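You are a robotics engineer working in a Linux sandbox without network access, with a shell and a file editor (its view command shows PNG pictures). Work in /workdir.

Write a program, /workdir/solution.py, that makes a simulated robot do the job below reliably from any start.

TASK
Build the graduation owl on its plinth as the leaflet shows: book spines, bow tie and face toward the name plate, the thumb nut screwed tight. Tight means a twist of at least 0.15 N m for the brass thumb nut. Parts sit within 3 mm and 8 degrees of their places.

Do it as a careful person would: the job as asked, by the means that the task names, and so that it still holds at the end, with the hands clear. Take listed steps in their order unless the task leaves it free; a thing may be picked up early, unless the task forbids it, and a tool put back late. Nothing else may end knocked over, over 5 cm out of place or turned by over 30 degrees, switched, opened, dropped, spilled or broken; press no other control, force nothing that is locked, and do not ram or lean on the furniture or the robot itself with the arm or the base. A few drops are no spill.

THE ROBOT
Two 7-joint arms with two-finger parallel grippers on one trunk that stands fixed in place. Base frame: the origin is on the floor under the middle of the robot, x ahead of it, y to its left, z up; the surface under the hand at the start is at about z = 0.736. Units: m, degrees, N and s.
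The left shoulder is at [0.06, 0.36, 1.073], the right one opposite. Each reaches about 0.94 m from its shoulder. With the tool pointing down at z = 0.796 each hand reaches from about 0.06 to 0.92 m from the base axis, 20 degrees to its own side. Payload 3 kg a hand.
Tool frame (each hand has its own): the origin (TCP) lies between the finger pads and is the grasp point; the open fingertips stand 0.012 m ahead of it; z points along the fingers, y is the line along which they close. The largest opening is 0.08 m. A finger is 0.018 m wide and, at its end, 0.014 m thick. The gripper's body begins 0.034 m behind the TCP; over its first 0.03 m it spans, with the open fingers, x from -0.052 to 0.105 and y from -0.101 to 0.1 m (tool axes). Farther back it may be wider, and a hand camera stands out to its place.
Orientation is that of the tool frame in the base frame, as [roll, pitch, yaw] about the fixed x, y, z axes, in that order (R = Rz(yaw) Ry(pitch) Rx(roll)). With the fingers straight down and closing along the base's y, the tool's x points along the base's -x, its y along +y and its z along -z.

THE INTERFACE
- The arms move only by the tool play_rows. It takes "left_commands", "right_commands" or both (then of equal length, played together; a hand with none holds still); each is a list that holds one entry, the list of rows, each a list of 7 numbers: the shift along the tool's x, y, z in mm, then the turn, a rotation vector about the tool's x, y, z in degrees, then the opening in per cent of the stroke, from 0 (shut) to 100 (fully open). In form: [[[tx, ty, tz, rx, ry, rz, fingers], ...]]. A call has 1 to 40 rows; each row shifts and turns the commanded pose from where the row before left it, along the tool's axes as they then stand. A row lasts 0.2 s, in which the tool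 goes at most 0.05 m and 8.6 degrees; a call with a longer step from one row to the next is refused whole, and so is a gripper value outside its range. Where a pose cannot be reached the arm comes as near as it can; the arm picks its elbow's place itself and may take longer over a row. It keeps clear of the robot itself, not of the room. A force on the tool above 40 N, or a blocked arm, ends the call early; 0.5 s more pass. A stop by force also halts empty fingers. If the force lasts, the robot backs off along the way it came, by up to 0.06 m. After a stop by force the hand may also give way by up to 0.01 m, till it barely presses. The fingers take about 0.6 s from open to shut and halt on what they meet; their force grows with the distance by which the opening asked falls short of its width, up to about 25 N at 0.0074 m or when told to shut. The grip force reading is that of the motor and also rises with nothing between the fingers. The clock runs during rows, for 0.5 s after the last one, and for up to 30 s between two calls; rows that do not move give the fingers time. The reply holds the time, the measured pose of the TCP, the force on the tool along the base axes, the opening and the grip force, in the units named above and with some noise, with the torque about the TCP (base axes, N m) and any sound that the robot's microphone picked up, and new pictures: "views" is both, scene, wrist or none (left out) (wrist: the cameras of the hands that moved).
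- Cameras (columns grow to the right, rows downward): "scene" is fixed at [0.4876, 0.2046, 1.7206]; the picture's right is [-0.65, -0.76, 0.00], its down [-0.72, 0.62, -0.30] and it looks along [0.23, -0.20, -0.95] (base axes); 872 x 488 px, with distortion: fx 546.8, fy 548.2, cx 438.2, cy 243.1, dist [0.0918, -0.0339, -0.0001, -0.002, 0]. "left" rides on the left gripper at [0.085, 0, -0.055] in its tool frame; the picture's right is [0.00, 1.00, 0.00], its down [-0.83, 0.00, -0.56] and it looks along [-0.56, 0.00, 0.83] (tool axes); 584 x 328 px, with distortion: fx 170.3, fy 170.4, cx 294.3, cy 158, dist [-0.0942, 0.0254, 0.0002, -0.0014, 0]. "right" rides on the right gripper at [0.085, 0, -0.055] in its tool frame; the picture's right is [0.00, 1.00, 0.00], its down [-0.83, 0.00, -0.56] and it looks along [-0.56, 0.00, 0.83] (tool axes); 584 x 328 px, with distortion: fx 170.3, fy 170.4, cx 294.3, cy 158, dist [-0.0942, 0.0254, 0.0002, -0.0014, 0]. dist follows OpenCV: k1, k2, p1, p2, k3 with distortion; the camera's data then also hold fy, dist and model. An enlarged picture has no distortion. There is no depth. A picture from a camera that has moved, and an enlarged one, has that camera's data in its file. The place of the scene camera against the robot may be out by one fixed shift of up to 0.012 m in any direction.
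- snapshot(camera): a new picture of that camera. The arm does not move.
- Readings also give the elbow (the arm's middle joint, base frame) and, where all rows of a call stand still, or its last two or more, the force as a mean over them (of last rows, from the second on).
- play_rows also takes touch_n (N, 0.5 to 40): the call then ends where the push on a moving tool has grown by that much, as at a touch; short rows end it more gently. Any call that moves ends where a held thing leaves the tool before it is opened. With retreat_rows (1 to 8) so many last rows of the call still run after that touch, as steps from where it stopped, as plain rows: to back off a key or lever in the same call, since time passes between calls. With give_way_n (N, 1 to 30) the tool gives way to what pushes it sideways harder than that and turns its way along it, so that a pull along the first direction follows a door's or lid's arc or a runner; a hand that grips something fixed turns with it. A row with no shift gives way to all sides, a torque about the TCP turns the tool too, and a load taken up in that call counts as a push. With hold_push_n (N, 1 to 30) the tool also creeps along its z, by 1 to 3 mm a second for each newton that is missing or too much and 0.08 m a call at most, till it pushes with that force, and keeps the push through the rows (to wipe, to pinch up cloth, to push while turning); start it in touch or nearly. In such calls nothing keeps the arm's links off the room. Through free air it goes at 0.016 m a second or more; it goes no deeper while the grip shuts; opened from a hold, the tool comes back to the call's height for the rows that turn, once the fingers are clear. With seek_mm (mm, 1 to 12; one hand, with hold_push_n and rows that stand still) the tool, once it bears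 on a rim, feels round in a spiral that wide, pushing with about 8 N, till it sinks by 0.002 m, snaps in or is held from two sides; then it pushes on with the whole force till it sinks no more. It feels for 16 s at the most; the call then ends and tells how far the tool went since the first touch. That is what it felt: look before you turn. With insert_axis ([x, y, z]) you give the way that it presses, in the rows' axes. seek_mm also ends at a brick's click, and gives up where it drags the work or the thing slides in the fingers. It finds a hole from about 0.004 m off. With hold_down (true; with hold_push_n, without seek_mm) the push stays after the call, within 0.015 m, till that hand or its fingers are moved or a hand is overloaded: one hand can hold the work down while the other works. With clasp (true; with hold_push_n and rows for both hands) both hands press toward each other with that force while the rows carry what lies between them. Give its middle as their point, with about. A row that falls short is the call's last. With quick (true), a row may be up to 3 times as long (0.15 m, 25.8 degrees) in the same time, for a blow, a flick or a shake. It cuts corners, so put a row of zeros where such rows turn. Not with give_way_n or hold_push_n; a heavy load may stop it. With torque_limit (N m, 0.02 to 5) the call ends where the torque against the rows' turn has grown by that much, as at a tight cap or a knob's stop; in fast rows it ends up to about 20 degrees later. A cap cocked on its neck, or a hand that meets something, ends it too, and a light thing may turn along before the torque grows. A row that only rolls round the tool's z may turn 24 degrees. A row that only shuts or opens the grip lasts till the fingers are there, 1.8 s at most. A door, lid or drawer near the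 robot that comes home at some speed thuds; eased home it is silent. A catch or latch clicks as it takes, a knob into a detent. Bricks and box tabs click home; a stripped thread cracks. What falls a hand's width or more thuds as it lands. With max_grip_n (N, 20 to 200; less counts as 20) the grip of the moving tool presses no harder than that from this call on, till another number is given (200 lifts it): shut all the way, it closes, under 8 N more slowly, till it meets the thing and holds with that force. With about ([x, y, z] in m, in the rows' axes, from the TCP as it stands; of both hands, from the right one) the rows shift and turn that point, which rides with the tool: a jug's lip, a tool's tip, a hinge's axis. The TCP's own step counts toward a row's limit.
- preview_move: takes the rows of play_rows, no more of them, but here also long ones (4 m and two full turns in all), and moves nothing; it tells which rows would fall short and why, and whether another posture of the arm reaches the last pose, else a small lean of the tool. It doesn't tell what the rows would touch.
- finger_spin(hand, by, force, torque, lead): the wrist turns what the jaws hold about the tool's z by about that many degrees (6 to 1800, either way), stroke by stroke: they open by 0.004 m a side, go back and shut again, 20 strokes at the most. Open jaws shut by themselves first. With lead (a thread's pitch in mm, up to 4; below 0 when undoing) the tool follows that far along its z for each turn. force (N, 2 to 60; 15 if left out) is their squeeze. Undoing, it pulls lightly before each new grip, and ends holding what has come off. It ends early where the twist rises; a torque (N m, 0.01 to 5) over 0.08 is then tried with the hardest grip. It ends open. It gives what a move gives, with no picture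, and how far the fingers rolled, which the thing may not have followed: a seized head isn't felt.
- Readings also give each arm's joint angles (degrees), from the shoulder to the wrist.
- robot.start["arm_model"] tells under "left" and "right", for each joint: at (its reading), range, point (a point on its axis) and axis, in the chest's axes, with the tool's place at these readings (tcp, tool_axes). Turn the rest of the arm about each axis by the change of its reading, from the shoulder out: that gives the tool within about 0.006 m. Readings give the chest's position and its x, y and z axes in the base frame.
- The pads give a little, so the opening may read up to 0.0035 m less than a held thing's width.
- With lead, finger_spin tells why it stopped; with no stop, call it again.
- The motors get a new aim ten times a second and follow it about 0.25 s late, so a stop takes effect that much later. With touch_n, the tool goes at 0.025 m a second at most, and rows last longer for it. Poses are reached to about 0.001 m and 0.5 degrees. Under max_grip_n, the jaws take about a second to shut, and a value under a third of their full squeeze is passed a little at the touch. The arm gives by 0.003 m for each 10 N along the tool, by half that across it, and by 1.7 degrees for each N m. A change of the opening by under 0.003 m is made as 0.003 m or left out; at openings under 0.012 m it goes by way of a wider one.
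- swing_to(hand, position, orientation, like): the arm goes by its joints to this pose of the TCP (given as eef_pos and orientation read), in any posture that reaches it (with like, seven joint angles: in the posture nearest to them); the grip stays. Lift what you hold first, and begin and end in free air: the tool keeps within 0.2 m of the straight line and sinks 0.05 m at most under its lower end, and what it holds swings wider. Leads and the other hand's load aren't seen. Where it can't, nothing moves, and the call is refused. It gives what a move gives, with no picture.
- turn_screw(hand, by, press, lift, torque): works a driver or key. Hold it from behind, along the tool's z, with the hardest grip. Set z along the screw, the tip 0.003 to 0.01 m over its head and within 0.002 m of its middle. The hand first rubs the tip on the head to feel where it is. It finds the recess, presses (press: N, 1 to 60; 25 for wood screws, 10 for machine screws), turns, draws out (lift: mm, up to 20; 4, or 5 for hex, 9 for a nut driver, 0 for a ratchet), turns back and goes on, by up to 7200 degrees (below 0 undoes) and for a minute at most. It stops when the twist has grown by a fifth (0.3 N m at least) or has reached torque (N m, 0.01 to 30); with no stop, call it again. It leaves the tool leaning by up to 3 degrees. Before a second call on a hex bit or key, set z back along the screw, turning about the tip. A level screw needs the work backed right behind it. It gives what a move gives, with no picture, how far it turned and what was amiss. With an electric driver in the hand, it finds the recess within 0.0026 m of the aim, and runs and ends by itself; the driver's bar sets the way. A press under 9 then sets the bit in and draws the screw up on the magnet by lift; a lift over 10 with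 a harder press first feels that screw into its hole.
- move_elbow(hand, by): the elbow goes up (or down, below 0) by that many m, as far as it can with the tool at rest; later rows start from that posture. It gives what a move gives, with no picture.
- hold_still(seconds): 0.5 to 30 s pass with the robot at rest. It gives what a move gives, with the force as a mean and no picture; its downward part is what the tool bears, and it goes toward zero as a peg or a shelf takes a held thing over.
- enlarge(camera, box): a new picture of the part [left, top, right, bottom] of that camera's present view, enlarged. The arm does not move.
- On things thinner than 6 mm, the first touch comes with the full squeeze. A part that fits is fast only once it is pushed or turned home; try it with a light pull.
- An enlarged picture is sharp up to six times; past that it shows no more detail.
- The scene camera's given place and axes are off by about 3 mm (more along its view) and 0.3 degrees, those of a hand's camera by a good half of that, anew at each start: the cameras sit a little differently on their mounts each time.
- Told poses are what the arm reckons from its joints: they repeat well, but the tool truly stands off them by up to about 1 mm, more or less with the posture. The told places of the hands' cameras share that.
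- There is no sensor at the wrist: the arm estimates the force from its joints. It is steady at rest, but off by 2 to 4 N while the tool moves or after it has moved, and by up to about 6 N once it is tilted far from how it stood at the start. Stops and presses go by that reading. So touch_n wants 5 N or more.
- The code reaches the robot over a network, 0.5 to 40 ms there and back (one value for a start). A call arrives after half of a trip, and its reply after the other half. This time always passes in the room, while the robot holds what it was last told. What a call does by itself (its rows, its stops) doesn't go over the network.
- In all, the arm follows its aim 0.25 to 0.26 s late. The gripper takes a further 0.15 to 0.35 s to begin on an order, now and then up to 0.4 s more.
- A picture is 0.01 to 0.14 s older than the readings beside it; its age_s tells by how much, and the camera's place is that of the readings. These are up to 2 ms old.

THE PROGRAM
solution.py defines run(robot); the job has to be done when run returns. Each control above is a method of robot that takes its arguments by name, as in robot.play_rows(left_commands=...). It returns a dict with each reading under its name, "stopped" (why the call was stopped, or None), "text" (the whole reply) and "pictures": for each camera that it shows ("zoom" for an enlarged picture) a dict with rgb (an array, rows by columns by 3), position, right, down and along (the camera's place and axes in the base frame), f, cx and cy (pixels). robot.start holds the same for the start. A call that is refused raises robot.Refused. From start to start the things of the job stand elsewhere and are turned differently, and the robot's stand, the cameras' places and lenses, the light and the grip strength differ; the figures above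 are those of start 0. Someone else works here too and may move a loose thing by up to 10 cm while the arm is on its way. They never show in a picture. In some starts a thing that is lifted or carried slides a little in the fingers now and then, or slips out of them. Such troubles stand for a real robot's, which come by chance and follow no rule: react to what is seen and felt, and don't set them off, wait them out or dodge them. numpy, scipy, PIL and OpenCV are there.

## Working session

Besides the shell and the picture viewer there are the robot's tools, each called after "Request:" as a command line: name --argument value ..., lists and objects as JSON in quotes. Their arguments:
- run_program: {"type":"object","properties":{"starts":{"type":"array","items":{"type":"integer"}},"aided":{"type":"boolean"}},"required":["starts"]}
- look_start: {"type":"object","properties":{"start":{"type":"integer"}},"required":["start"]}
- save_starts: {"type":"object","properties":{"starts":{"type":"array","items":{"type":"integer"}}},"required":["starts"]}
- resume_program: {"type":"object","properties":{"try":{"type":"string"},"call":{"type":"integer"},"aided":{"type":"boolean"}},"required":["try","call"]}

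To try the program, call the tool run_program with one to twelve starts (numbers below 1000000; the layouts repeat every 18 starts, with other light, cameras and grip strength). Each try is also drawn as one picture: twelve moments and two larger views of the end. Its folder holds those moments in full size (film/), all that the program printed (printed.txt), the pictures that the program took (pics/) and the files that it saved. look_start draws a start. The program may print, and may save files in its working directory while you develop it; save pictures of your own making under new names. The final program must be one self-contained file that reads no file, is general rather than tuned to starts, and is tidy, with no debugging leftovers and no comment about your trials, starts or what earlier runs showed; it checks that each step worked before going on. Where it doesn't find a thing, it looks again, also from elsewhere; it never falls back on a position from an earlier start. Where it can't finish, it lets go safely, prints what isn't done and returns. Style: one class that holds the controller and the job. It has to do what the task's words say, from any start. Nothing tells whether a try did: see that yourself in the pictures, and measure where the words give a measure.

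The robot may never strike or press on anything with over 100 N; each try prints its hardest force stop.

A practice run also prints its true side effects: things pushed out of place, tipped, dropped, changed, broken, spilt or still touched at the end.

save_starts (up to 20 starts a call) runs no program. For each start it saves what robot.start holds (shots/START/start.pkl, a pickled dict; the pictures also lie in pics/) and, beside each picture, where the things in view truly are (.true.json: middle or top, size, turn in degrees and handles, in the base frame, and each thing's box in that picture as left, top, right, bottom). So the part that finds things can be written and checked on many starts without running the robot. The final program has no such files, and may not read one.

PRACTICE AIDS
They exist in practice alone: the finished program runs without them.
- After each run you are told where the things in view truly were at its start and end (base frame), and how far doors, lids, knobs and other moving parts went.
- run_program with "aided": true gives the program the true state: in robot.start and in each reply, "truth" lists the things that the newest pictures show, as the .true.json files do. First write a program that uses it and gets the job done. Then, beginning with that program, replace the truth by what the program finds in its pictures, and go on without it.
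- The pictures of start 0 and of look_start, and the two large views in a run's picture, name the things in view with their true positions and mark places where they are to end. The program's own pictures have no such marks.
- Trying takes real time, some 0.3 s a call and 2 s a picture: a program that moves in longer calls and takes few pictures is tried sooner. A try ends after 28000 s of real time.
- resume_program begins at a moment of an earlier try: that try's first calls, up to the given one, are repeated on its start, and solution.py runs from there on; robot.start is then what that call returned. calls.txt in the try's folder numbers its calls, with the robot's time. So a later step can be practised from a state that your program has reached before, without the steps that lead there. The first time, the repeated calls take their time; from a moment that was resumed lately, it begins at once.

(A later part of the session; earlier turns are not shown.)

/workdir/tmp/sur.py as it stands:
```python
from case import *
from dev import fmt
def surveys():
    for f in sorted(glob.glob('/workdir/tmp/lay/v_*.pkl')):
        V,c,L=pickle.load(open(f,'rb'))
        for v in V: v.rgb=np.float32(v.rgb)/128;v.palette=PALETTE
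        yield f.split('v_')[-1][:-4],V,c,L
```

```bash
cd /workdir && sed -n 481,940p src/f_job.py
```

```text
        merit[room < norm(np.ptp(SHAPES[name].corners, axis=0)[:2]) / 2 + 12 * MM] = -np.inf
        spots = []
        while len(spots) < count and np.isfinite(merit.max()):
            spots.append(GRID[np.unravel_index(merit.argmax(), merit.shape)])
            merit[norm(GRID - spots[-1], axis=-1) < 0.08] = -np.inf
        return spots

    def stops(self, name):
        """Places where a part may be put down to be gripped anew, and what each costs."""
        if "wing" in name:
            prices = [9, 3, 2, 5, 5]
            hooks = [self.known["stand"] @ at(0, -30, 58) @ hook for hook in HOOKS if "stand" in self.known]
        else:
            prices, hooks = [0] + [3] * (8 if self.known[name][2, 2] < 0.9 else 0), []
        places = [(hook, 1) for hook in hooks] + [
            (place, price) for spot in self.free_spots(name, 5) for rest, price in zip(RESTS[name], prices)
            for place in turned_about(name, spot, self.table.z, [rest])[::2]]
        return [place for place, _ in places], [price for _, price in places]

    def rate(self, grips, places):
        """For each place of a thing, each hand and each grip: the arm's effort there and on its way up."""
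        places, poses = np.reshape(places, (-1, 4, 4)), np.array([grip.pose for grip in grips])
        lowest = np.transpose([(placed(grip.pose, hand_shape(min(80, round(grip.width + 8))).corners)
                                @ places[:, 2, :3].T).min(0) + places[:, 2, 3] for grip in grips])
        place, grip = np.nonzero(lowest > self.table.z)
        tools, costs = places[place] @ poses[grip], np.full((len(places), 2, len(grips)), np.inf)
        lifted = tools.copy()
        lifted[:, 2, 3] = self.table.z + (POST + 40) * MM
        for side, hand in enumerate(HANDS):
            costs[place, side, grip] = np.maximum(self.effort(hand, tools), self.effort(hand, lifted))
        return costs.reshape(len(places), 2 * len(grips))

    def plan(self, name, goals, grips=None):
        """The cheapest way to bring a thing to one of some poses: its cost and its first move.
        What hinders a grip at a place is worked out only once it lies on the cheapest route."""
        held, cloud = self.held, self.cloud(name)
        grips = list(grips or GRIPS[name]) + ([Record(pose=inv(held.pose), width=held.width, cost=0)] if held else [])
        options = [(hand, grip) for hand in HANDS for grip in grips]
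        gripping = np.array([grip.cost + 3 * self.tried[hand, id(grip)] for hand, grip in options], float)
        places, checked = [self.known[name], *goals], set()
        costs = self.rate(grips, places) + UNCHECKED
        if held:
            costs[0] = [0 if hand == held.hand and grip is grips[-1] else np.inf for hand, grip in options]
            gripping[len(grips) - 1::len(grips)] = np.inf
            checked.add((0, costs[0].argmin()))
        ends, direct = 1 + len(goals), True
        while True:
            cost, route = cheapest_route(costs[0] + (0 if held else gripping), costs[ends:], costs[1:ends], gripping)
            if direct and cost > REGRIP + 3 * UNCHECKED:
                stops, prices = self.stops(name)
                costs = np.vstack([costs, self.rate(grips, stops) + np.reshape(prices, (-1, 1)) / 2 + UNCHECKED])
                places, direct = places + stops, False
                continue
            if not np.isfinite(cost):
                return Record(cost=cost)
            visits = [0] + [ends + stop for _, stop in route[:-1]] + [1 + route[-1][1]]
            fresh = {(place, option) for k, (option, _) in enumerate(route) for place in visits[k:k + 2]} - checked
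            if not fresh:
                hand, grip = options[route[0][0]]
                return Record(cost=cost, hand=hand, grip=grip, goal=places[visits[1]], last=len(route) == 1)
            for place, option in fresh:
                hand, grip = options[option]
                fits = held and grip is grips[-1] or slips_over(self.single_out(name)[0], places[place], grip)
                costs[place, option] += (self.hindrance(name, places[place], hand, grip, cloud, 0 < place < ends)
                                         - UNCHECKED if fits else np.inf)
            checked |= fresh

    def hindrance(self, name, place, hand, grip, cloud, final):
        """What the things around and the ends of the joints add to the cost of a grip on a thing at a place."""
        tool = place @ grip.pose
        if final and name == "nut" and tool[2, 2] > -0.997:
            return np.inf
        margin = 10 if "wing" in name and not self.held else 3  # a wing turns a little as it is gripped
        cost = (self.fall(hand, tool, grip.width, cloud, margin) / FALLS.get(name, 3) / MM if final
                else self.elbow_room(hand, tool, grip.width, cloud)[0])
        if cost < 50:
            cost += 20 * max(0, self.screened(hand, at(z=20) @ tool, name, at(z=20) @ place) - 0.1 - 0.3 * final * ("wing" not in name))
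            cost += self.contortion(hand, tool) if self.effort(hand, tool) > 0.7 else 0
        return cost

    # ------------------------------------------------------------ handling

    def approach(self, name, hand, grip):
        """Looks at a thing and puts the open fingers round it, unless it is too far from where it was taken to be."""
        planned, views = self.known[name], []
        self.arms[hand].jaws = min(80, self.elbow_room(hand, planned @ grip.pose, grip.width, self.cloud(name))[1])
        self.travel(hand, at(z=100) @ planned @ grip.pose)
        self.check_surroundings(hand, planned[:3, 3])
        slack = (4, 4, 2, 4, 4, 10) if "wing" in name or planned[2, 2] < 0.999 else (4, 4, 2, 0.5, 0.5, 10)
        views.append(self.close_up(hand, name))
        self.measure(name, views, slack, (-10, 0, 10))
        if not near(self.known[name], planned, 7 * MM, 15):
            return False
        self.travel(hand, at(z=45) @ self.known[name] @ grip.pose)
        views.append(self.close_up(hand, name))
        self.measure(name, views, slack, (-6, 0, 6))
        if grade(SHAPES[name], self.known[name], views[1:], self.things(name), (1, 1, 1, 1, 1, 2))[0] < FAINT:
            raise RuntimeError(f"the {name} has just been moved")
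        self.note_resting(name, self.known[name])
        self.tried[hand, id(grip)] += 1
        self.reach(hand, [at(z=height) @ self.known[name] @ grip.pose for height in (30, 0)], touch_n=TOUCH)
        return True

    def pick(self, name, hand, grip):
        """Grips a thing and lifts it."""
        if not self.approach(name, hand, grip):
            return
        pose = self.known[name]
        self.set_jaws(hand, 0)
        if abs(self.opening(hand) + 1 - grip.width) > 5:
            raise RuntimeError(f"the fingers did not close on the {name} as they should")
        prior = inv(self.tool(hand)) @ pose
        self.held = Record(name=name, hand=hand, width=grip.width, prior=prior, pose=prior, quality=SURE)
        self.handled.add(name)
        self.table.bare |= widen(relief([(SHAPES[name], pose)], self.table.z + 5 * MM), 5 * MM) > 0
        self.reach(hand, [at(z=20) @ pose @ grip.pose], pace=8)
        self.check_grasp()

    def lower(self, goal, height, touch=TOUCH):
        """Brings the held thing gently to a height in millimetres over a pose, or till it touches.
        Gives the height that it got to."""
        self.follow(self.held.hand, [at(z=height) @ goal @ inv(self.held.pose)], touch_n=touch)
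        return (self.known[self.held.name][2, 3] - goal[2, 3]) / MM

    def hover(self, goal, height):
        """Holds the thing in the hand exactly over a pose."""
        self.travel(self.held.hand, at(z=height + 6) @ goal @ inv(self.held.pose))
        for _ in range(4):
            steady = self.check_grasp()
            self.reach(self.held.hand, [at(z=height) @ goal @ inv(self.held.pose)], pace=5)
            if steady:
                return

    def release(self):
        """Opens the fingers and lifts the hand off the thing."""
        held, self.held = self.held, None
        self.set_jaws(held.hand, held.width + 11)
        self.reach(held.hand, [at(z=45) @ self.tool(held.hand)], pace=15)

    def put_down(self, goal):
        """Sets the held thing on the table, or a wing in the stand."""
        name = self.held.name
        if placed(goal, SHAPES[name].corners)[:, 2].min() > self.table.z + 8 * MM:
            return self.insert("stand", inv(self.known["stand"]) @ goal, HOOK_MARKS, 14, 8)
        self.hover(goal, 8)
        if self.lower(goal, 0) > 4:
            raise RuntimeError(f"something is in the way of the {name}")
        self.release()
        self.note(name, goal)

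    def insert(self, base, seat, marks, entry, depth):
        """Lowers the held part to its seat on another thing. It meets that thing at a height entry
        over the seat, and has found its way in once it is lower by depth; both in millimetres."""
        held = self.held
        for _ in range(4):
            self.sight(at(z=entry + 5) @ self.known[base] @ seat, base, marks)
            goal = self.known[base] @ seat
            self.hover(goal, entry + 4)
            stop = self.fall(held.hand, goal @ inv(held.pose), held.width, self.cloud(held.name)) / MM
            inside = max(entry - depth, stop)
            if self.lower(goal, inside) < inside + 2 and self.check_grasp():
                self.lower(goal, stop)
                self.release()
                self.known[held.name] = goal
                return
            self.reach(held.hand, [at(z=entry + 12) @ goal @ inv(held.pose)], pace=10)
        raise RuntimeError(f"the {held.name} does not go onto the {base}")

    def screw_on(self, seat):
        """Sets the held nut on the end of the thread and screws it down."""
        self.sight(at(z=14) @ self.known["plinth"] @ seat, "plinth", POST_MARKS)
        goal = self.known["plinth"] @ seat
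        self.hover(goal, 12)
        self.lower(goal, 6, 5)
        hand, self.held, self.known["nut"] = self.held.hand, None, goal
        self.tighten(hand)

    def tighten(self, hand):
        """Screws the nut between the fingers down till there have been three signs that it is tight:
        it bears the twist asked for, or it takes the owl along although that is pressed to the table."""
        self.spin_down(hand)
        signs = 0
        for _ in range(12):
            signs += int(self.nip_up(hand) > TWIST) + int(self.follow_owl(hand) > FLAT / 3)
            self.tight = signs >= 3
            if self.tight:
                return self.reach(hand, [at(z=35) @ self.tool(hand)], pace=15)
        raise RuntimeError("the nut does not get tight")

    def spin_down(self, hand):
        """Spins the nut till its twist rises twice running or the owl turns along."""
        arm, stops = self.arms[hand], 0
        for _ in range(12):
            self.reading = self.robot.finger_spin(hand=hand, by=40 if stops else 450, force=15, torque=SNUG, lead=PITCH)
            arm.aim, arm.jaws = self.tool(hand), 36
            stops = (stops + 1) * ("twist" in self.reading["text"])
            if self.follow_owl(hand) > 30 or stops == 2:
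                return
            over = self.known["nut"][:3, 3] + 16.5 * MM * Z
            self.follow(hand, [shift(*(over - arm.aim[:3, 3])) @ level(arm.aim @ DOWN) @ DOWN])
        raise RuntimeError("the nut does not come down the thread")

    def nip_up(self, hand):
        """Turns the nut on by one flat while the fingertips, on both sides of the tassel's cord, press the
        owl to the table. They lean, so that their ridges cannot catch under the nut. Gives the twist felt."""
        arm, middle = self.arms[hand], self.known["tassel"] @ at(z=14)
        strokes = [[middle @ turn(Z, yaw + side * FLAT / 2) @ DOWN @ turn(Y, lean) for side in (1, -1)]
                   for yaw in (0, 180) for lean in (20, -20)]
        start = min(strokes, key=lambda ends: sum(min(self.effort(hand, end), 9) + self.best_way(hand, end)[0]
                                                  for end in ends))[0]
        sink, screw = np.kron(np.eye(2), -start[2, :3])
        self.travel(hand, at(z=25) @ start)
        self.reach(hand, [at(z=6) @ start], touch_n=TOUCH)
        self.follow(hand, [start], pace=4)
        self.play(hand, [PRESS / 2 * sink] * 2)
        arm.jaws = 0
        self.play(hand, [STILL] * 3 + [FLAT / 6 * screw] * 6)
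        arm.jaws, loaded = 36, self.reading[hand + "_wrist_torque"][2]
        self.play(hand, [STILL] * 4)
        twist = loaded - self.reading[hand + "_wrist_torque"][2]
        self.play(hand, [-4 * screw, STILL, -2 * PRESS * sink])  # rubs the board back on its play
        arm.aim = self.tool(hand)
        return twist

    def follow_owl(self, hand):
        """Measures the owl anew under a hand that works on its nut. Gives the degrees that it has turned."""
        before, nut = self.known["plinth"], [(SHAPES["nut"], self.known["nut"])]
        views = [self.overview(hand, sharp=False), self.close_up(hand, "mortarboard")]
        guesses = [before @ turn(Z, yaw) for yaw in range(0, 360, 5)]
        guess = max(guesses, key=lambda pose: agreement(self.owl, pose, views, nut, 50)[0])
        self.note("plinth", level(fit(self.owl, guess, views, (4, 4, 0.1, 0.1, 0.1, 5), nut, 6 * MM)[0]))
        self.known["nut"] = self.known["plinth"] @ OWL["nut"]
        return gap(before, self.known["plinth"])[1]

    def mount(self, goal):
        """Puts the held part in its place on the owl and checks it there."""
        name, hand, seat = self.held.name, self.held.hand, inv(self.known["plinth"]) @ goal
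        if "wing" in name:
            self.insert("body", inv(OWL["body"]) @ seat, SLOT_MARKS, 14, 8)
        elif name == "nut":
            self.screw_on(seat)
        else:
            self.insert("plinth", seat, POST_MARKS, POST - seat[2, 3] / MM, 27)
        self.measure(name, [self.close_up(hand, name)], (1, 1, 3, 3, 3, 5))
        if not self.accept(name):
            raise RuntimeError(f"the {name} does not sit in its place")

    def accept(self, name):
        """Counts a part as mounted if it was last seen in its place."""
        middle = shift(*SHAPES[name].middle * ("wing" in name))
        place = inv(self.known["plinth"]) @ self.known[name] @ middle
        for seat in self.seats[name]:
            if near(place, seat @ middle, 3.5 * MM, PLAY.get(name, 7)) and (self.tight or name != "nut"):
                self.built[name] = seat
                self.note("plinth", self.known["plinth"])
                self.owl = joined([(SHAPES["plinth"], np.eye(4))] + [(SHAPES[part], self.built[part]) for part in self.built])
                return True
        return False

    def set_aside(self):
        """Lays the held thing on a free spot as it hangs in the hand."""
        name, hand, pose = self.held.name, self.held.hand, self.known[self.held.name]
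        drop = self.table.z - placed(pose, SHAPES[name].corners)[:, 2].min()
        goals = [shift(*(spot - pose[:2, 3]), drop) @ pose for spot in self.free_spots(name, 8)]
        costs = [self.effort(hand, tool) + self.elbow_room(hand, tool, self.held.width, self.cloud(name))[0]
                 for tool in (at(z=5) @ goal @ inv(self.held.pose) for goal in goals)]
        goal = goals[int(np.argmin(costs))]
        self.travel(hand, at(z=40) @ goal @ inv(self.held.pose))
        self.lower(goal, 0, 6)
        self.release()
        self.forget(name)

    def recover(self):
        """Gets the hands clear after a failed step."""
        for hand in HANDS:
            if not self.held and not self.arms[hand].jaws:
                self.set_jaws(hand, self.opening(hand) + 10)
            if self.tool(hand)[2, 3] < HIGH - 0.06:
                self.follow(hand, [at(z=50) @ self.tool(hand)], pace=15)
        if self.held and self.held.quality < FAINT:
            self.set_aside()

    # ------------------------------------------------------------ the steps

    def bring(self, name, goals, limit=np.inf):
        """Gets a thing into a hand that can take it to one of the poses that goals() gives, by way of other
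        places if it has to be gripped anew. Gives that pose, or None where the way costs more than a limit."""
        for _ in range(14):
            if name not in self.known:
                raise RuntimeError(f"the {name} is not to be seen")
            move = self.plan(name, goals())
            if self.held and np.isinf(move.cost):
                self.set_aside()
            elif not self.held and move.cost >= limit:
                return None
            elif not self.held:
                self.pick(name, move.hand, move.grip)
            elif move.last:
                return move.goal
            else:
                self.put_down(move.goal)
        raise RuntimeError(f"the {name} could not be gripped well")

    def places(self, name):
        return [self.known["plinth"] @ seat for seat in self.seats[name]]

    def add(self, name):
        """Mounts a part; where that is awkward, other things are moved first."""
        if self.held and self.held.name != name:
            self.set_aside()
        if name in self.known and not self.held:
            if name == "nut" and near(self.known[name], self.places(name)[0], 12 * MM, 180):
                move = self.plan(name, [self.known[name]])
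                if np.isfinite(move.cost) and self.approach(name, move.hand, move.grip):
                    self.tighten(move.hand)
            if self.accept(name):
                return
        limit = AWKWARD
        for _ in range(6):
            goal = self.bring(name, lambda: self.places(name), limit)
            if goal is not None:
                return self.mount(goal)
            if np.isinf(limit):
                self.fish_out(name)
            elif not (self.clear_way(name) or self.bring_in_reach(*SEATS)):
                limit = np.inf
        raise RuntimeError(f"no grip takes the {name} to its place")

    def shift_to(self, name, goals):
        """Puts a thing at one of some poses on the table, if it can."""
        goal = self.bring(name, lambda: goals) if goals else None
        if goal is not None:
            self.put_down(goal)
        return goal is not None

    def loose(self, but):
        return [name for name in SEATS if name in self.known and name not in (but, *self.built)]

    def plan_unhindered(self, name):
        """The plan for mounting a part if the other loose parts were not there."""
        others = {part: self.known.pop(part) for part in self.loose(name)}
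        move = self.plan(name, self.places(name))
        self.known.update(others)
        return move

    def clear_way(self, name):
        """Moves a loose part that keeps the hand from a good grip on another. Tells whether it did."""
        move = self.plan_unhindered(name)
        for part in self.loose(name) if move.cost < AWKWARD else ():
            arm = [piece for pose in (self.known[name], move.goal)
                   for piece in self.arm_at(move.hand, pose @ move.grip.pose, move.grip.width + 14)]
            if rise_needed(arm, placed(self.known[part], SHAPES[part].skin), 0, 7 * MM) > 0:
                if self.shift_to(part, [place for place in self.stops(part)[0] if gap(place, self.known[name])[0] > 0.15]):
                    return True
        return False

    def fish_out(self, name):
        """Picks up a part anyhow, to get it away from where no proper grip is free."""
        move = self.plan(name, [self.known[name]], makeshift_grips(name, self.known[name], self.table.z))
        if np.isinf(move.cost):
            raise RuntimeError(f"no grip is free on the {name}")
        self.pick(name, move.hand, move.grip)

    def outlook(self, place, names, limit=np.inf):
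        """What it would cost, up to a limit, to mount some parts in turn with the plinth at a place."""
        known, built, total = dict(self.known), dict(self.built), 0
        for name in names:
            if total < limit:
                self.note("plinth", place)
                cost = self.plan(name, self.places(name)).cost
                if cost > AWKWARD:  # it helps if only loose parts are in the way, or if it can at least be fetched
                    cost = min(cost, AWKWARD + self.plan_unhindered(name).cost,
                               2 * AWKWARD + self.plan(name, [self.known[name]]).cost)
                total += min(cost, 3 * AWKWARD)
                self.built[name] = self.seats[name][0]
        self.known, self.built = known, built
        return total

    def bring_in_reach(self, *names):
        """Turns or moves the plinth by its post if that makes some parts much easier to mount. Tells whether it did."""
        if "tassel" in self.built:
            return False
        here, cloud = self.known["plinth"], self.cloud("plinth")
        names = [name for name in names if name in self.known and name not in self.built]
        spots = [here[:2, 3] - (back, 0) for back in (0, 0.02, 0.04)] + self.free_spots("plinth", 8)
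        places = np.array([here] + [place for spot in spots for place in turned_about("plinth", spot, self.table.z, [np.eye(4)])
                                    if rise_needed([(SHAPES["plinth"], place)], cloud, 0, 8 * MM) <= 0])
        moving = np.array([0] + [10 + 30 * gap(place, here)[0] + gap(place, here)[1] / 60
                                 + 4 * (rise_needed([(SHAPES["plinth"], place)], cloud, 0, 30 * MM) > 0) for place in places[1:]])
        hopes, costs = moving.copy(), np.full(len(places), np.inf)
        for name in names:
            grips = seating_grips(name)
            ends = self.rate(grips, places @ self.seats[name][0]) + [grip.cost for grip in grips] * 2
            hopes += np.minimum((ends + np.minimum(self.rate(grips, self.known[name]), 8)).min(1), 100)
        best, doubts = 0, np.zeros(len(places))
        for _ in range(11):
            cost = moving[best] + self.plan("plinth", [places[best]]).cost if best else 0
            costs[best] = cost + self.outlook(places[best], names, costs.min() - cost)
            doubts += min(costs[best] - hopes[best], 100) * (0.2 * near(places, places[best], 0.09, 360)
                                                             + 0.8 * near(places, places[best], 0.05, 40))
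            untried = np.flatnonzero(np.isinf(costs) & (hopes + 6 < costs.min()))
            if not len(untried):
                break
            best = untried[np.argmin((hopes + doubts)[untried])]
        return bool(costs.argmin()) and self.shift_to("plinth", [places[costs.argmin()]])

    def pair_wings(self, *wings):
        """Settles which wing goes to which side, and first."""
        if not all(wing in self.known for wing in wings):
            raise RuntimeError("a wing is not to be seen")
        costs = np.minimum([[self.plan(wing, [self.known["plinth"] @ seat]).cost for seat in SEATS[wing]]
                            for wing in wings], 100)
        sides = (0, 1) if np.trace(costs) <= np.trace(costs[::-1]) else (1, 0)
        order = np.argsort(costs[(0, 1), sides])
        self.known.update(zip(wings, [self.known[wings[k]] for k in order]))
        self.seats.update(zip(wings, [[SEATS["wing"][sides[k]]] for k in order]))

    def persist(self, step, *names):
        """Tries a step on some parts several times, with a new look at everything in between."""
        self.suspects.clear()
        self.tried.clear()
        for attempt in range(10):
            try:
                if attempt:
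                    self.recover()
                    self.survey(*names)
                return step(*names)
            except self.troubles as trouble:
                print(f"Trouble: {trouble}.")
        raise RuntimeError("a step failed too often")

    def withdraw(self):
        """Lays down what is still in a hand and takes both hands away."""
        with suppress(*self.troubles):
            self.recover()
            if self.held:
                self.set_aside()
        for hand in HANDS:
            with suppress(*self.troubles):
                self.park(hand)

    def build(self):
        parts = list(SEATS)
        with suppress(*self.troubles):
            self.persist(self.survey, *parts)
            for number, name in enumerate(parts):
                if name == "wing":
                    self.persist(self.pair_wings, "wing", "second wing")
                if name in LOOK_AHEAD:
                    self.persist(self.bring_in_reach, *parts[number:number + LOOK_AHEAD[name]])
                self.persist(self.add, name)
        self.withdraw()
        missing = [name for name in parts if name not in self.built]
        print(f"Not done: {', '.join(missing)}." if missing else "The owl is built and its nut is tight.")


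def run(robot):
    OwlBuilder(robot).build()
```

```bash
cd /workdir && cat dev.py && cat solution.py && cat tmp/ed.py tmp/case.py && cat tmp/s.sh tmp/lg.sh tmp/k.sh && ls runs | tail -20
```

```text
"""Development wrapper: logs, compares with truth, saves overlays."""
import sys,os,time,pickle,traceback
sys.path[:0]=['/workdir','/workdir/tmp']
import owl
from owl import *
from data import NAMES,draw,dif
np.set_printoptions(precision=1,suppress=True,linewidth=200)
class Spy:
    def __init__(s,robot,log): s.r=robot;s.start=robot.start;s.Refused=robot.Refused;s.truth={};s.log=log;s.n=0;s.t=0;s.note(robot.start)
    def note(s,r):
        T={}
        for t in r.get('truth') or []:
            if t['name'] in NAMES: T.setdefault(NAMES[t['name']],[]).append(t)
        s.truth.update(T); s.t=r.get('t',s.t)
    def __getattr__(s,name):
        def f(**k):
            r=getattr(s.r,name)(**k);s.n+=1;s.note(r)
            extra=[l[:230] for l in r['text'].split('\n') if l and not l.startswith(('left_','right_','chest','t:','stops so far','hardest press')) and 'joints allow' not in l]
            if name not in('snapshot','enlarge') and (extra or r['stopped']): s.log('!!',name,extra or r['stopped'],r.get(k.get('hand','')+'_joint angles',''))
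            return r
        return f
def fmt(p):
    if not isinstance(p,np.ndarray) or p.shape!=(4,4):
        if isinstance(p,Record) and hasattr(p,'width'):
            g=p.pose;return f"grip(z{g[:3,2]} x{g[:3,0]} at{g[:3,3]*1000})"
        if isinstance(p,Record) and hasattr(p,'cost'): return ' '.join(f'{k}={fmt(v)}' for k,v in vars(p).items())
        if isinstance(p,(float,np.floating)): return f'{p:.2f}'
        if isinstance(p,(list,Record)): return '..'
        return str(p)
    return f"({p[0,3]*1e3:.1f},{p[1,3]*1e3:.1f},{p[2,3]*1e3:.1f} y{np.degrees(np.arctan2(p[1,0],p[0,0])):.1f} t{np.degrees(np.arccos(np.clip(p[2,2],-1,1))):.1f})"
class Dev(OwlBuilder):
    depth=0
    def __init__(s,robot):
        s.f=open('log.txt','w');s.t0=time.time();s.k=0;s.cases=[];s.store={};os.makedirs('ov',exist_ok=True)
        super().__init__(Spy(robot,s.log))
    def log(s,*a): print(f'{s.robot.n:4d} {s.robot.t:4.0f}'+' '*s.depth,*a,file=s.f,flush=True)
    def err(s,name):
        T=s.robot.truth.get(name.replace('second ',''))
        if not T or name not in s.known or name=='leaflet': return ''
        p=s.known[name];m=placed(p,SHAPES[name].middle[None])[0];t=min(T,key=lambda t:norm(t['centre']-m));sym=SYMMETRY.get(name,360)
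        e=(m-t['centre'])*1000
        return f"err[{e[0]:.1f} {e[1]:.1f} {e[2]:.1f} y{(np.degrees(np.arctan2(p[1,0],p[0,0]))-t['yaw']+sym/2)%sym-sym/2:.0f} T{t['tilt']}]"
    def case(s,kind,name,views,guess):
        if not views or name not in s.known: return ''
        s.k+=1
        for v in views:
            if not hasattr(v,'key'): v.key=len(s.store);s.store[v.key]=(0,dict(vars(v),rgb=cv2.imencode('.jpg',np.uint8(np.clip(v.rgb*160,0,255)))[1],maps={},screens=[([q.corners for q in f.solids],p) for f,p in v.screens]))
        s.cases.append(dict(k=s.k,kind=kind,name=name,views=[v.key for v in views],guess=guess,known=dict(s.known),built=dict(s.built),truth=dict(s.robot.truth),held=s.held and dict(vars(s.held)),tools={h:s.tool(h) for h in HANDS},z=s.table.z))
        ims=[draw(v,[(SHAPES[name],s.known[name])],s.things(name)) for v in views[-4:]]
        from mont import mont
        mont(ims,f'ov/{s.k:03d}.jpg',min(2,len(ims)))
        q=grade(SHAPES[name],s.known[name],views,s.things(name),[.05]*6,.001)[0]
        for v in views: v.maps={}
        return f'#{s.k} q{q:.2f}'
    def measure(s,name,views,*a,**k):
        g=s.known[name]
        try: return super().measure(name,views,*a,**k)
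        finally: s.log('measure',name,s.case('measure',name,views,g),fmt(s.known[name]),'moved',dif(s.known[name],g),s.err(name))
    def close_up(s,hand,name,*a):
        v=super().close_up(hand,name,*a);s.recent=getattr(s,'recent',[])[-3:]+[v];return v
    def check_grasp(s,*a,**k):
        h=s.held;b=h.pose;g=h.prior;r='FAIL'
        try: r=super().check_grasp(*a,**k);return r
        finally: s.log('grasp',r,s.case('grasp',h.name,s.recent[-1:],g),'moved',dif(h.pose,b),fmt(s.known[h.name]),s.err(h.name),f'op{s.opening(h.hand):.1f}')
    def examine(s,name,*a):
        g=s.known[name];s.recent=[];q=super().examine(name,*a);s.log('examine',name,s.case('examine',name,s.recent,g),fmt(s.known.get(name)),s.err(name));return q
    def identify(s,views):
        t=time.time();r=super().identify(views);s.log('identify',f'{time.time()-t:.0f}s z{s.table.z:.4f} wall{s.wall:.2f}','doubt',r,'missing',[n for n in SHAPES if n not in s.known],s.case('survey','plinth',views,None))
        s.log('  ',' '.join(n[:4]+s.err(n)[3:] for n in s.known));return r
    def rel(s):
        T=s.robot.truth
        if 'plinth' not in T: return ''
        return ' '.join(f"{n[:3]}{(T[n][0]['yaw']-T['plinth'][0]['yaw']+m/2)%m-m/2:.0f}" for n,m in(('collar',360),('head',360),('mortarboard',90),('tassel',360),('nut',360)))+f" h{(T['nut'][0]['centre'][2]-T['plinth'][0]['centre'][2])*1e3:.0f} "+s.err('plinth')
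    def calibrate(s,hand):
        super().calibrate(hand);s.log('calibrate',hand,s.arms[hand].offset*1000)
    def follow(s,hand,path,*a,**k):
        r=super().follow(hand,path,*a,**k)
        if not r: s.log('follow FAILED',hand,fmt(s.tool(hand)),'aim',fmt(path[-1]) if len(path) else '',s.reading[hand+'_joint angles'],s.reading[hand+'_ft_force'])
        return r
    def outlook(s,*a):
        s.quiet=1;c=super().outlook(*a);s.quiet=0;s.outl=getattr(s,'outl',[])+[round(c)];return c
    def bring_in_reach(s,*a):
        s.outl=[];t=time.time()
        try: return super().bring_in_reach(*a)
        finally: s.log('BRING_IN_REACH done',s.outl)
    def save(s):
        pickle.dump(dict(cases=s.cases,views={k:v[1] for k,v in s.store.items()}),open('cases.pkl','wb'))
        s.log('END real',round(time.time()-s.t0),'built',len(s.built))
def traced(name,before=False):
    def f(s,*a,**k):
        t=time.time()
        if before: s.log(name.upper(),*map(fmt,a))
        s.depth+=1
        try: r=getattr(OwlBuilder,name)(s,*a,**k)
        except Exception as e:
            if not hasattr(e,'seen'): e.seen=1;s.log('RAISED',repr(e),[f'{x.name}:{x.lineno}' for x in traceback.extract_tb(e.__traceback__) if 'owl.py' in x.filename])
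            raise
        finally: s.depth-=1
        if not before and not s.quiet: s.log(name,*map(fmt,a[name=='lower':][:1]),'->',fmt(r),f'{time.time()-t:.0f}s',*([s.rel(),fmt(s.tool(a[0]))] if name=='follow_owl' else []))
        return r
    if hasattr(OwlBuilder,name): setattr(Dev,name,f)
for n in('plan','lower','follow_owl','nip_up'): traced(n)
owl.OwlBuilder.quiet=0
for n in('add','survey','put_down','mount','recover','tighten','set_aside','unwind','inspect','clear_way','shift_to','fish_out'): traced(n,True)
KEEP=('owl','handled','sites','tight','arms','chest','known','built','held','table','wall','clutter','seats')
def persist(s,step,*names):
    pickle.dump({k:getattr(s,k) for k in KEEP},open(f'state{s.robot.n}.pkl','wb'));return OwlBuilder.persist(s,step,*names)
Dev.persist=persist
def run(robot,job='build',state=None):
    if state: robot.start.setdefault('arm_model',{})
    d=Dev(robot)
    if state: vars(d).update(pickle.load(open(state,'rb')))
    try: getattr(d,job)() if isinstance(job,str) else job(d)
    finally: d.save()
import sys; sys.path.insert(0,'/workdir')
from dev import run
import os
os.chdir('/workdir/src')
def sub(f,a,b):
    s=open(f).read(); assert a in s,(f,a); open(f,'w').write(s.replace(a,b))
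def between(f,a,b,new):
    s=open(f).read(); i=s.index(a); j=s.index(b,i+1) if b else len(s); open(f,'w').write(s[:i]+new+s[j:])
def build(): os.system('sh /workdir/build.sh')
from data import *
import glob
def load(run):
    d=glob.glob(f'/workdir/runs/{run}*')[0]
    D=pickle.load(open(d+'/cases.pkl','rb'));D['by']={c['k']:c for c in D['cases']}
    import json
    D['raw']={}
    for f in sorted(glob.glob(d+'/pics/*zoom.json')):
        j=json.load(open(f));D['raw'].setdefault(round(j['f']),[]).append(dict(j,file=f[:-4]+'png'))
    D['whole']=[dict(json.load(open(f)),file=f[:-4]+'png') for h in HANDS for f in sorted(glob.glob(d+f'/pics/*{h}.json'))]
    return D
def pic(j): return dict(j,rgb=cv2.imread(j['file'])[...,::-1].copy())
def num(j): return int(j['file'].split('/')[-1].split('_')[0])
def pano(D,v):
    Zs={num(j):j for L in D['raw'].values() for j in L};sharp=v['f']==360
    L=[j for j in D['whole'] if norm(v['position']-j['position'])<.006 and norm(v['axes'][2]-j['along'])<.0002 and (not sharp or all(num(j)-k in Zs for k in range(1,7)))]
    if L: j=L[0];return panorama(pic(j),[pic(Zs[num(j)-k]) for k in range(1,7) if sharp])
def raw(D,v):
    L=[j for k in(-1,0,1) for j in D['raw'].get(round(v['f'])+k,[]) if norm(v['centre']-(j['cx'],j['cy']))<.3 and norm(v['position']-j['position'])<.006 and norm(v['axes'][2]-j['along'])<.0003]
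    return min(L,key=lambda j:norm(v['axes'][2]-j['along'])+norm(v['axes'][0]-j['right'])) if L else None
def views(D,c):
    out=[]
    for i in c['views']:
        v=dict(D['views'][i]);v['rgb']=cv2.imdecode(v['rgb'],1).astype(np.float32)/160;v['maps']={}
        v['screens']=[(shape(*[solid('any',q*1000,0) for q in f]),p) for f,p in v['screens']]
        j=raw(D,v)
        if j: v['rgb']=make_view(dict(j,rgb=unclipped(cv2.imread(j['file'])[...,::-1])),tint=v['tint']).rgb;v['file']=j['file']
        if v['size'][0] in(1404,663) and (p:=pano(D,v)): v['rgb']=make_view(p,tint=v['tint']).rgb
        v['palette']=GLARE if v['palette'][0,1]>10 else PALETTE
        out.append(Record(**v))
    return out
def others(c,*but): return [(SHAPES[n],p) for n,p in c['known'].items() if n!=c['name'] and n not in but]
def builder(c,left=.33):
    st=pickle.load(open('/workdir/shots/0/start.pkl','rb'))
    b=OwlBuilder(Record(start=st,Refused=KeyError));b.reading=dict(st);b.known=dict(c['known']);b.built=dict(c['built']);b.held=c['held'] and Record(**c['held'])
    for h in HANDS:
        a=b.arms[h];a.picture=st['pictures'][h];cam=np.eye(4);cam[:3]=np.transpose([a.picture[k] for k in ("right","down","along","position")]);a.mount=inv(b.tool(h))@cam
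        b.reading[h+'_eef_pos']=c['tools'][h][:3,3];b.reading[h+'_orientation']=Rotation.from_matrix(c['tools'][h][:3,:3]).as_euler('xyz',degrees=True);a.aim=b.tool(h)
    if b.held: b.reading[b.held.hand+'_opening']=b.held.width/1000;b.arms[b.held.hand].jaws=0
    b.table=Record(z=c['z'],left=left,bare=(GRID[...,0]>.52)&(GRID[...,0]<.95)&(abs(GRID[...,1])<.33))
    b.sites=[p[:2,3] for n,p in b.known.items() if n!='leaflet'];b.wall=max(.55,max(p[1] for p in b.sites)+.25);b.handled=set(b.built)
    b.owl=joined([(SHAPES['plinth'],np.eye(4))]+[(SHAPES[n],p) for n,p in b.built.items()])
    return b
def states(run): return sorted(glob.glob(f'/workdir/runs/{run}/state*.pkl'),key=lambda f:int(f.split('state')[-1][:-4]))
def restored(run,k,cls=OwlBuilder):
    st=pickle.load(open('/workdir/shots/0/start.pkl','rb'));b=cls(Record(start=st,Refused=KeyError));b.reading=dict(st)
    vars(b).update(pickle.load(open(states(run)[k],'rb')))
    if not b.sites: b.sites=[p[:2,3] for n,p in b.known.items() if n!='leaflet']
    return b
# short story of a run
sh /workdir/tmp/lg.sh $1 400 | grep -v "plan plinth\|move_elbow\|measure \|grasp True\|lower \|RECOVER\|MOUNT\|calibrate\|follow_owl\| leaf \|finger_spin" | sed 's/grip=grip([^)]*)//; s/hand=//; s/RuntimeError//; s/ -> / /; s/out of reach, approached as far as the arm can: //' | cut -c1-${2:-150}
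cat /workdir/runs/$1*/log.txt | grep -v "play_rows \[.hardest" | sed 's/goal=([^)]*)//; s/  */ /g; s/\[ /[/g; s/ \]/]/g; s/; the commanded pose[^]]*//; s/(the readings[^)]*)//' | cut -c1-${2:-220}
# lines around each trouble
sh /workdir/tmp/lg.sh $1 400 | sed 's/grip=grip//; s/hand=//; s/out of reach, approached as far as the arm can: //; s/RuntimeError//' | grep -v "move_elbow\| leaf \|RECOVER\|SURVEY" | grep -B${2:-3} "RAISED" | cut -c1-${3:-200}
023_start0
024_start0
025_start0
026_start1
026_start12
026_start2
026_start5
026_start7
026_start8
027_start5
028_start5
029_start5
030_start13
030_start14
030_start16
030_start17
031_start1
031_start2
031_start7
031_start8
```

```bash
cd /workdir && sh tmp/s.sh 031_start8 170 | tail -60
```

```text
 215 264 plan body cost=1.49 left  last=True 1s
 225 280 plan body cost=1.49 left  last=True 0s
 241 303 plan wing cost=14.07 left  last=False 1s
 241 303 plan wing cost=41.97 left  last=False 1s
 241 303 plan second wing cost=14.32 right  last=False 1s
 241 303 plan second wing cost=41.13 right  last=False 2s
 241 303 SHIFT_TO plinth ..
 251 345 PUT_DOWN (787.5,390.0,744.7 y75.0 t0.0)
 257 354 BRING_IN_REACH done [202, 170, 173, 52, 164, 54, 169, 152, 60, 168, 66]
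 257 354 ADD wing
 257 354 plan wing cost=9.30 left  last=True 1s
 267 368 plan wing cost=21.91 left  last=False 2s
 267 368 PUT_DOWN (598.6,-36.1,759.1 y-96.5 t0.0)
 280 384 plan wing cost=12.96 left  last=True 1s
 290 396 plan wing cost=24.83 left  last=False 2s
 290 396 PUT_DOWN (607.5,30.2,760.0 y82.9 t0.1)
 303 416 plan wing cost=16.51 left  last=True 1s
 313 428 plan wing cost=24.72 left  last=False 1s
 313 428 PUT_DOWN (606.8,29.3,760.3 y82.9 t0.1)
 326 444 plan wing cost=19.49 left  last=True 1s
 336 456 plan wing cost=24.66 left  last=False 2s
 336 456 PUT_DOWN (606.4,29.9,760.0 y82.8 t0.1)
 349 471 plan wing cost=22.56 left  last=True 1s
 359 483 plan wing cost=24.89 left  last=False 1s
 359 483 PUT_DOWN (605.0,29.8,759.8 y83.2 t0.2)
 372 498 plan wing cost=25.63 left  last=True 1s
 382 511 plan wing cost=24.95 left  last=False 1s
 382 511 PUT_DOWN (604.2,29.2,759.9 y83.5 t0.2)
 395 526 plan wing cost=28.54 left  last=True 1s
 405 538 plan wing cost=24.79 left  last=False 1s
 405 538 PUT_DOWN (604.5,30.2,760.1 y83.0 t0.2)
 418 553 RAISED ('the wing could not be gripped well') ['add:1790', 'bring:1772']
 419 555 SURVEY wing
 460 575 identify 2s z0.7447 wall0.69 doubt [] missing [] #99 q0.97
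 460 575 ADD wing
 460 575 plan wing cost=48.68 left  last=True 1s
 460 575 CLEAR_WAY wing
 460 575 plan wing cost=48.68 left  last=True 1s
 460 575 SHIFT_TO plinth ..
 471 622 PUT_DOWN (660.0,365.0,744.7 y45.0 t0.0)
 477 630 BRING_IN_REACH done [89, 49, 145, 162, 46, 143, 49, 50, 51, 160, 142]
 477 630 plan wing cost=2.49 left  last=True 0s
 487 645 plan wing cost=0.18 left  last=True 0s
 496 657 !! play_rows ["stopped in row 2 (left hand): the force on the tool changed by as much as was asked] 
 496 657 follow FAILED left (689.3,393.6,860.0 y45.2 t136.2) aim (688.5,393.0,853.7 y45.0 t136.2) [-10.6, 53.4, -0.2, 68.4, 23.4, 96.1, -151.2] [0.6, -2.1, 2.4]
 511 673 ADD second wing
 511 673 plan second wing cost=9.66 left  last=True 1s
 521 689 plan second wing cost=13.61 left  last=False 1s
 521 689 PUT_DOWN (602.2,29.7,760.2 y84.0 t0.2)
 535 711 plan second wing cost=4.41 left  last=True 0s
 545 724 plan second wing cost=2.53 left  last=True 0s
 559 745 ADD collar
 559 745 plan collar cost=0.99 left  last=True 0s
 565 754 !! play_rows ['the left forearm leant on something, up to 45 N', 'hardest press of base, trunk or arm so far: 44 N', 'stopped in row 3 (left hand): the arm was b
 565 754 follow FAILED left (806.4,6.4,779.2 y18.6 t136.5) aim (803.8,10.5,762.5 y17.9 t137.0) [55.3, 75.9, -41.9, 69.3, 3.0, 19.1, -114.0] [-0.2, 0.8, 0.7]
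 565 754 RAISED ('the left hand did not get there (stopped in row 3 (left hand): the arm was blocked (forearm on something outside)]
 566 756 !! play_rows ['the left forearm leant on something, up to 11 N', 'hardest press of base, trunk or arm so far: 44 N'] 
 566 756 SURVEY collar
 611 783 RAISED KeyError('plinth') ['survey:1256', 'identify:1273', 'note:1223']
 611 783 END real 988 built 6
```

```bash
cd /workdir && cat tmp/sv.py; cat tmp/data.py; cat tmp/mont.py; ls runs/031_start8; ls runs/031_start8/pics | tail -80 | tr '\n' ' '; sed -n 560,612p runs/031_start8/calls.txt | cut -c1-150
```

```text
"""first survey of runs, redone offline"""
from sur import *
import os
from multiprocessing import Pool
if os.environ.get('BL'): PALETTE[PAINT['black'],5]=float(os.environ['BL'])
def one(f):
    cv2.setNumThreads(1);run=f.split('v_')[-1][:-4]
    V,c,L=pickle.load(open(f,'rb'))
    for v in V: v.rgb=np.float32(v.rgb)/128;v.palette=PALETTE;v.screens=[(shape(*[solid('any',q.corners*1000,0) for q in f.solids]),p) for f,p in v.screens]
    b=builder(c);b.known={};b.built={};b.handled=set();b.sites=[];b.wall=.55
    t=time.process_time();b.table=map_table(V,table_height(V));Q={};f=b.find
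    def find(n,v): r=f(n,v);Q[n]=r[0];return r
    b.find=find;dbt=b.identify(V);b.note_room(dbt);o=[]
    for n in SHAPES:
        T=c['truth'].get(n.replace('second ',''));e=''
        if n not in b.known: e='MISSING'
        elif T and n!='leaflet':
            p=b.known[n];m=placed(p,SHAPES[n].middle[None])[0];tt=min(T,key=lambda t:norm(t['centre']-m));sym=SYMMETRY.get(n,360)
            d=norm(m-tt['centre'])*1000;y=(np.degrees(np.arctan2(p[1,0],p[0,0]))-tt['yaw']+sym/2)%sym-sym/2
            if d>5 or (abs(y)>12 and tt['tilt']<30): e=f'ERR{d:.0f},{y:.0f}'
        if e or n in dbt or n=='mortarboard': o.append(f"{n[:3]}{Q[n]:.2f}{'?'*(n in dbt)}{e}")
    return f"{run} {time.process_time()-t:.0f}s "+' '.join(o)
if __name__=='__main__':
    for l in Pool(2).imap(one,sorted(glob.glob('/workdir/tmp/lay/v_*.pkl'))): print(l,flush=True)
import sys; sys.path[:0]=['/workdir','/workdir/tmp']
import pickle,time
from owl import *
from mont import mont
np.set_printoptions(precision=2,suppress=True,linewidth=170)
NAMES={'owl plinth':'plinth','red wooden book':'red book','green wooden book':'green book','blue wooden book':'blue book','owl body':'body','owl wing':'wing','bow tie collar':'collar','owl head':'head','mortarboard':'mortarboard','gold tassel':'tassel','brass thumb nut':'nut','wing stand':'stand','owl leaflet':'leaflet'}
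def tpose(t):
    n=NAMES[t['name']]; m=SHAPES[n].middle
    if n=='leaflet': m=np.array([0,.0965,.1325])
    return n,shift(*t['centre'])@turn(Z,t['yaw'])@shift(*-m)
def survey(i):
    S=pickle.load(open(f'/workdir/runs/009_start{i}/survey.pkl','rb'))
    T=[tpose(t) for t in S['truth'].values() if t['name'] in NAMES and t['tilt']<3]
    return S,T
def close():
    L=[l for l in pickle.load(open('/workdir/runs/004_start9/log.pkl','rb')) if 'dist' not in l[2]]
    def F(n,x,y,yaw,z=0):
        m=SHAPES[n].middle; return shift(x,y,.731+z)@turn(Z,yaw)@shift(-m[0],-m[1],0)
    return {n:(F(n,*a),L[i:j]) for n,a,i,j in [('red book',(.554,.433,12),0,5),('body',(.666,.517,-21),5,10),('head',(.697,.432,-3),10,15),('wing',(.669,.356,24),15,20),('collar',(.616,.169,61),20,25),('nut',(.669,-.037,0),25,30),('tassel',(.669,.067,-96,.046),30,35),('mortarboard',(.763,.032,169),35,39),('plinth',(.73,.178,-36),41,51)]}
def show(v): return np.clip(v.rgb[...,::-1]*165,0,255).astype(np.uint8).copy()
def draw(v,items,others=(),im=None,crop=False,s=1):
    im=show(v) if im is None else im
    if s!=1: im=cv2.resize(im,None,fx=s,fy=s,interpolation=cv2.INTER_CUBIC)
    for form,pose in items:
        p=visible_edges(form,pose,v,others,2000)[0]
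        for u in (project(v,p)+.5)*s-.5: cv2.circle(im,tuple(np.round(u*16).astype(int)),6,(0,255,0),-1,cv2.LINE_AA,4)
    if crop:
        q=project(v,placed(pose,form.corners))*s;c=(q.min(0)+q.max(0))/2
        im=cv2.getRectSubPix(im,(crop,crop),tuple(np.round(c)+.5))
    return im
def dif(a,b):
    return np.r_[(a[:3,3]-b[:3,3])*1000,rotvec(a@inv(b))]
def calib(S):
    off={}
    for h in HANDS:
        out=[]
        for hh,tool,op,z in S['fingers']:
            if hh!=h: continue
            f=pad_shape(op*1000);v=make_view(z)
            best=max((fit(f,tool@at(0,dy,dz),[v],(3,3,3,.01,.01,.01),reach=3*MM) for dy in(-2,0,2) for dz in (-2,0,2)),key=lambda a:a[1])
            out.append(-(inv(tool)@best[0])[:3,3])
        off[h]=out[0]
    return off
def sviews(S):
    off=calib(S)
    return [make_view(panorama(full,tiles),tool[:3,:3]@off[h],[(shape(*hand_shape(round(op*1000)).solids[:5]),tool)]) for h,tool,op,full,tiles in S['views']]
import sys,cv2,numpy as np,os
def mont(fs,out,cols=2,scale=1):
    ims=[]
    for f in fs:
        im=cv2.imread(f) if isinstance(f,str) else f.copy()
        if scale!=1: im=cv2.resize(im,None,fx=scale,fy=scale,interpolation=cv2.INTER_AREA if scale<1 else cv2.INTER_CUBIC)
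        if isinstance(f,str): cv2.putText(im,os.path.basename(f)[:-4],(4,14),0,.5,(0,255,255),1)
        ims.append(im)
    h=max(i.shape[0] for i in ims);w=max(i.shape[1] for i in ims)
    rows=(len(ims)+cols-1)//cols
    o=np.zeros((rows*h,cols*w,3),np.uint8)
    for k,im in enumerate(ims): o[k//cols*h:k//cols*h+im.shape[0],k%cols*w:k%cols*w+im.shape[1]]=im
    cv2.imwrite(out,o,[1,92] if out.endswith('jpg') else [])
if __name__=='__main__': mont(sys.argv[4:],sys.argv[1],int(sys.argv[2]),float(sys.argv[3]))
calls.txt
cases.pkl
film
film.png
log.txt
ov
pics
printed.txt
solution.py
state0.pkl
state141.pkl
state215.pkl
state241.pkl
state257.pkl
state511.pkl
state55.pkl
state559.pkl
state71.pkl
state99.pkl
599_zoom.json 599_zoom.png 603_zoom.json 603_zoom.png 605_left.json 605_left.png 606_zoom.json 606_zoom.png 608_zoom.json 608_zoom.png 615_zoom.json 615_zoom.png 616_zoom.json 616_zoom.png 617_zoom.json 617_zoom.png 618_zoom.json 618_zoom.png 619_zoom.json 619_zoom.png 620_zoom.json 620_zoom.png 621_left.json 621_left.png 623_zoom.json 623_zoom.png 624_zoom.json 624_zoom.png 625_zoom.json 625_zoom.png 626_zoom.json 626_zoom.png 627_zoom.json 627_zoom.png 628_zoom.json 628_zoom.png 629_left.json 629_left.png 634_zoom.json 634_zoom.png 635_zoom.json 635_zoom.png 636_zoom.json 636_zoom.png 637_zoom.json 637_zoom.png 638_zoom.json 638_zoom.png 639_zoom.json 639_zoom.png 640_right.json 640_right.png 642_zoom.json 642_zoom.png 643_zoom.json 643_zoom.png 644_zoom.json 644_zoom.png 645_zoom.json 645_zoom.png 646_zoom.json 646_zoom.png 647_zoom.json 647_zoom.png 648_right.json 648_right.png 650_zoom.json 650_zoom.png 651_zoom.json 651_zoom.png 652_zoom.json 652_zoom.png 653_zoom.json 653_zoom.png 654_zoom.json 654_zoom.png 655_zoom.json 655_zoom.png 656_right.json 656_right.png 560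 749.0 s play_rows
561 749.0 s snapshot
562 749.1 s enlarge
563 751.3 s play_rows
564 751.3 s enlarge
565 753.9 s play_rows
566 755.6 s play_rows
567 762.0 s play_rows
568 763.6 s move_elbow
569 764.8 s play_rows
570 764.8 s enlarge
571 764.8 s enlarge
572 764.8 s enlarge
573 764.8 s enlarge
574 764.8 s enlarge
575 764.8 s enlarge
576 764.9 s snapshot
577 767.8 s play_rows
578 767.9 s enlarge
579 767.9 s enlarge
580 767.9 s enlarge
581 767.9 s enlarge
582 767.9 s enlarge
583 767.9 s enlarge
584 767.9 s snapshot
585 771.7 s play_rows
586 772.9 s move_elbow
587 774.0 s play_rows
588 776.8 s play_rows
589 776.8 s enlarge
590 776.8 s enlarge
591 776.8 s enlarge
592 776.8 s enlarge
593 776.9 s enlarge
594 776.9 s enlarge
595 776.9 s snapshot
596 780.1 s play_rows
597 780.1 s enlarge
598 780.1 s enlarge
599 780.1 s enlarge
600 780.1 s enlarge
601 780.1 s enlarge
602 780.1 s enlarge
603 780.1 s snapshot
604 783.1 s play_rows
605 783.1 s enlarge
606 783.2 s enlarge
607 783.2 s enlarge
608 783.2 s enlarge
609 783.2 s enlarge
610 783.2 s enlarge
611 783.2 s snapshot
```

```bash
cd /workdir/tmp && cat sur.py && python mont.py /workdir/tmp/m.jpg 2 1.4 ../runs/031_start8/pics/{605_left,621_left,629_left,656_right}.png
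```

```text
from case import *
from dev import fmt
def surveys():
    for f in sorted(glob.glob('/workdir/tmp/lay/v_*.pkl')):
        V,c,L=pickle.load(open(f,'rb'))
        for v in V: v.rgb=np.float32(v.rgb)/128;v.palette=PALETTE
        yield f.split('v_')[-1][:-4],V,c,L
```

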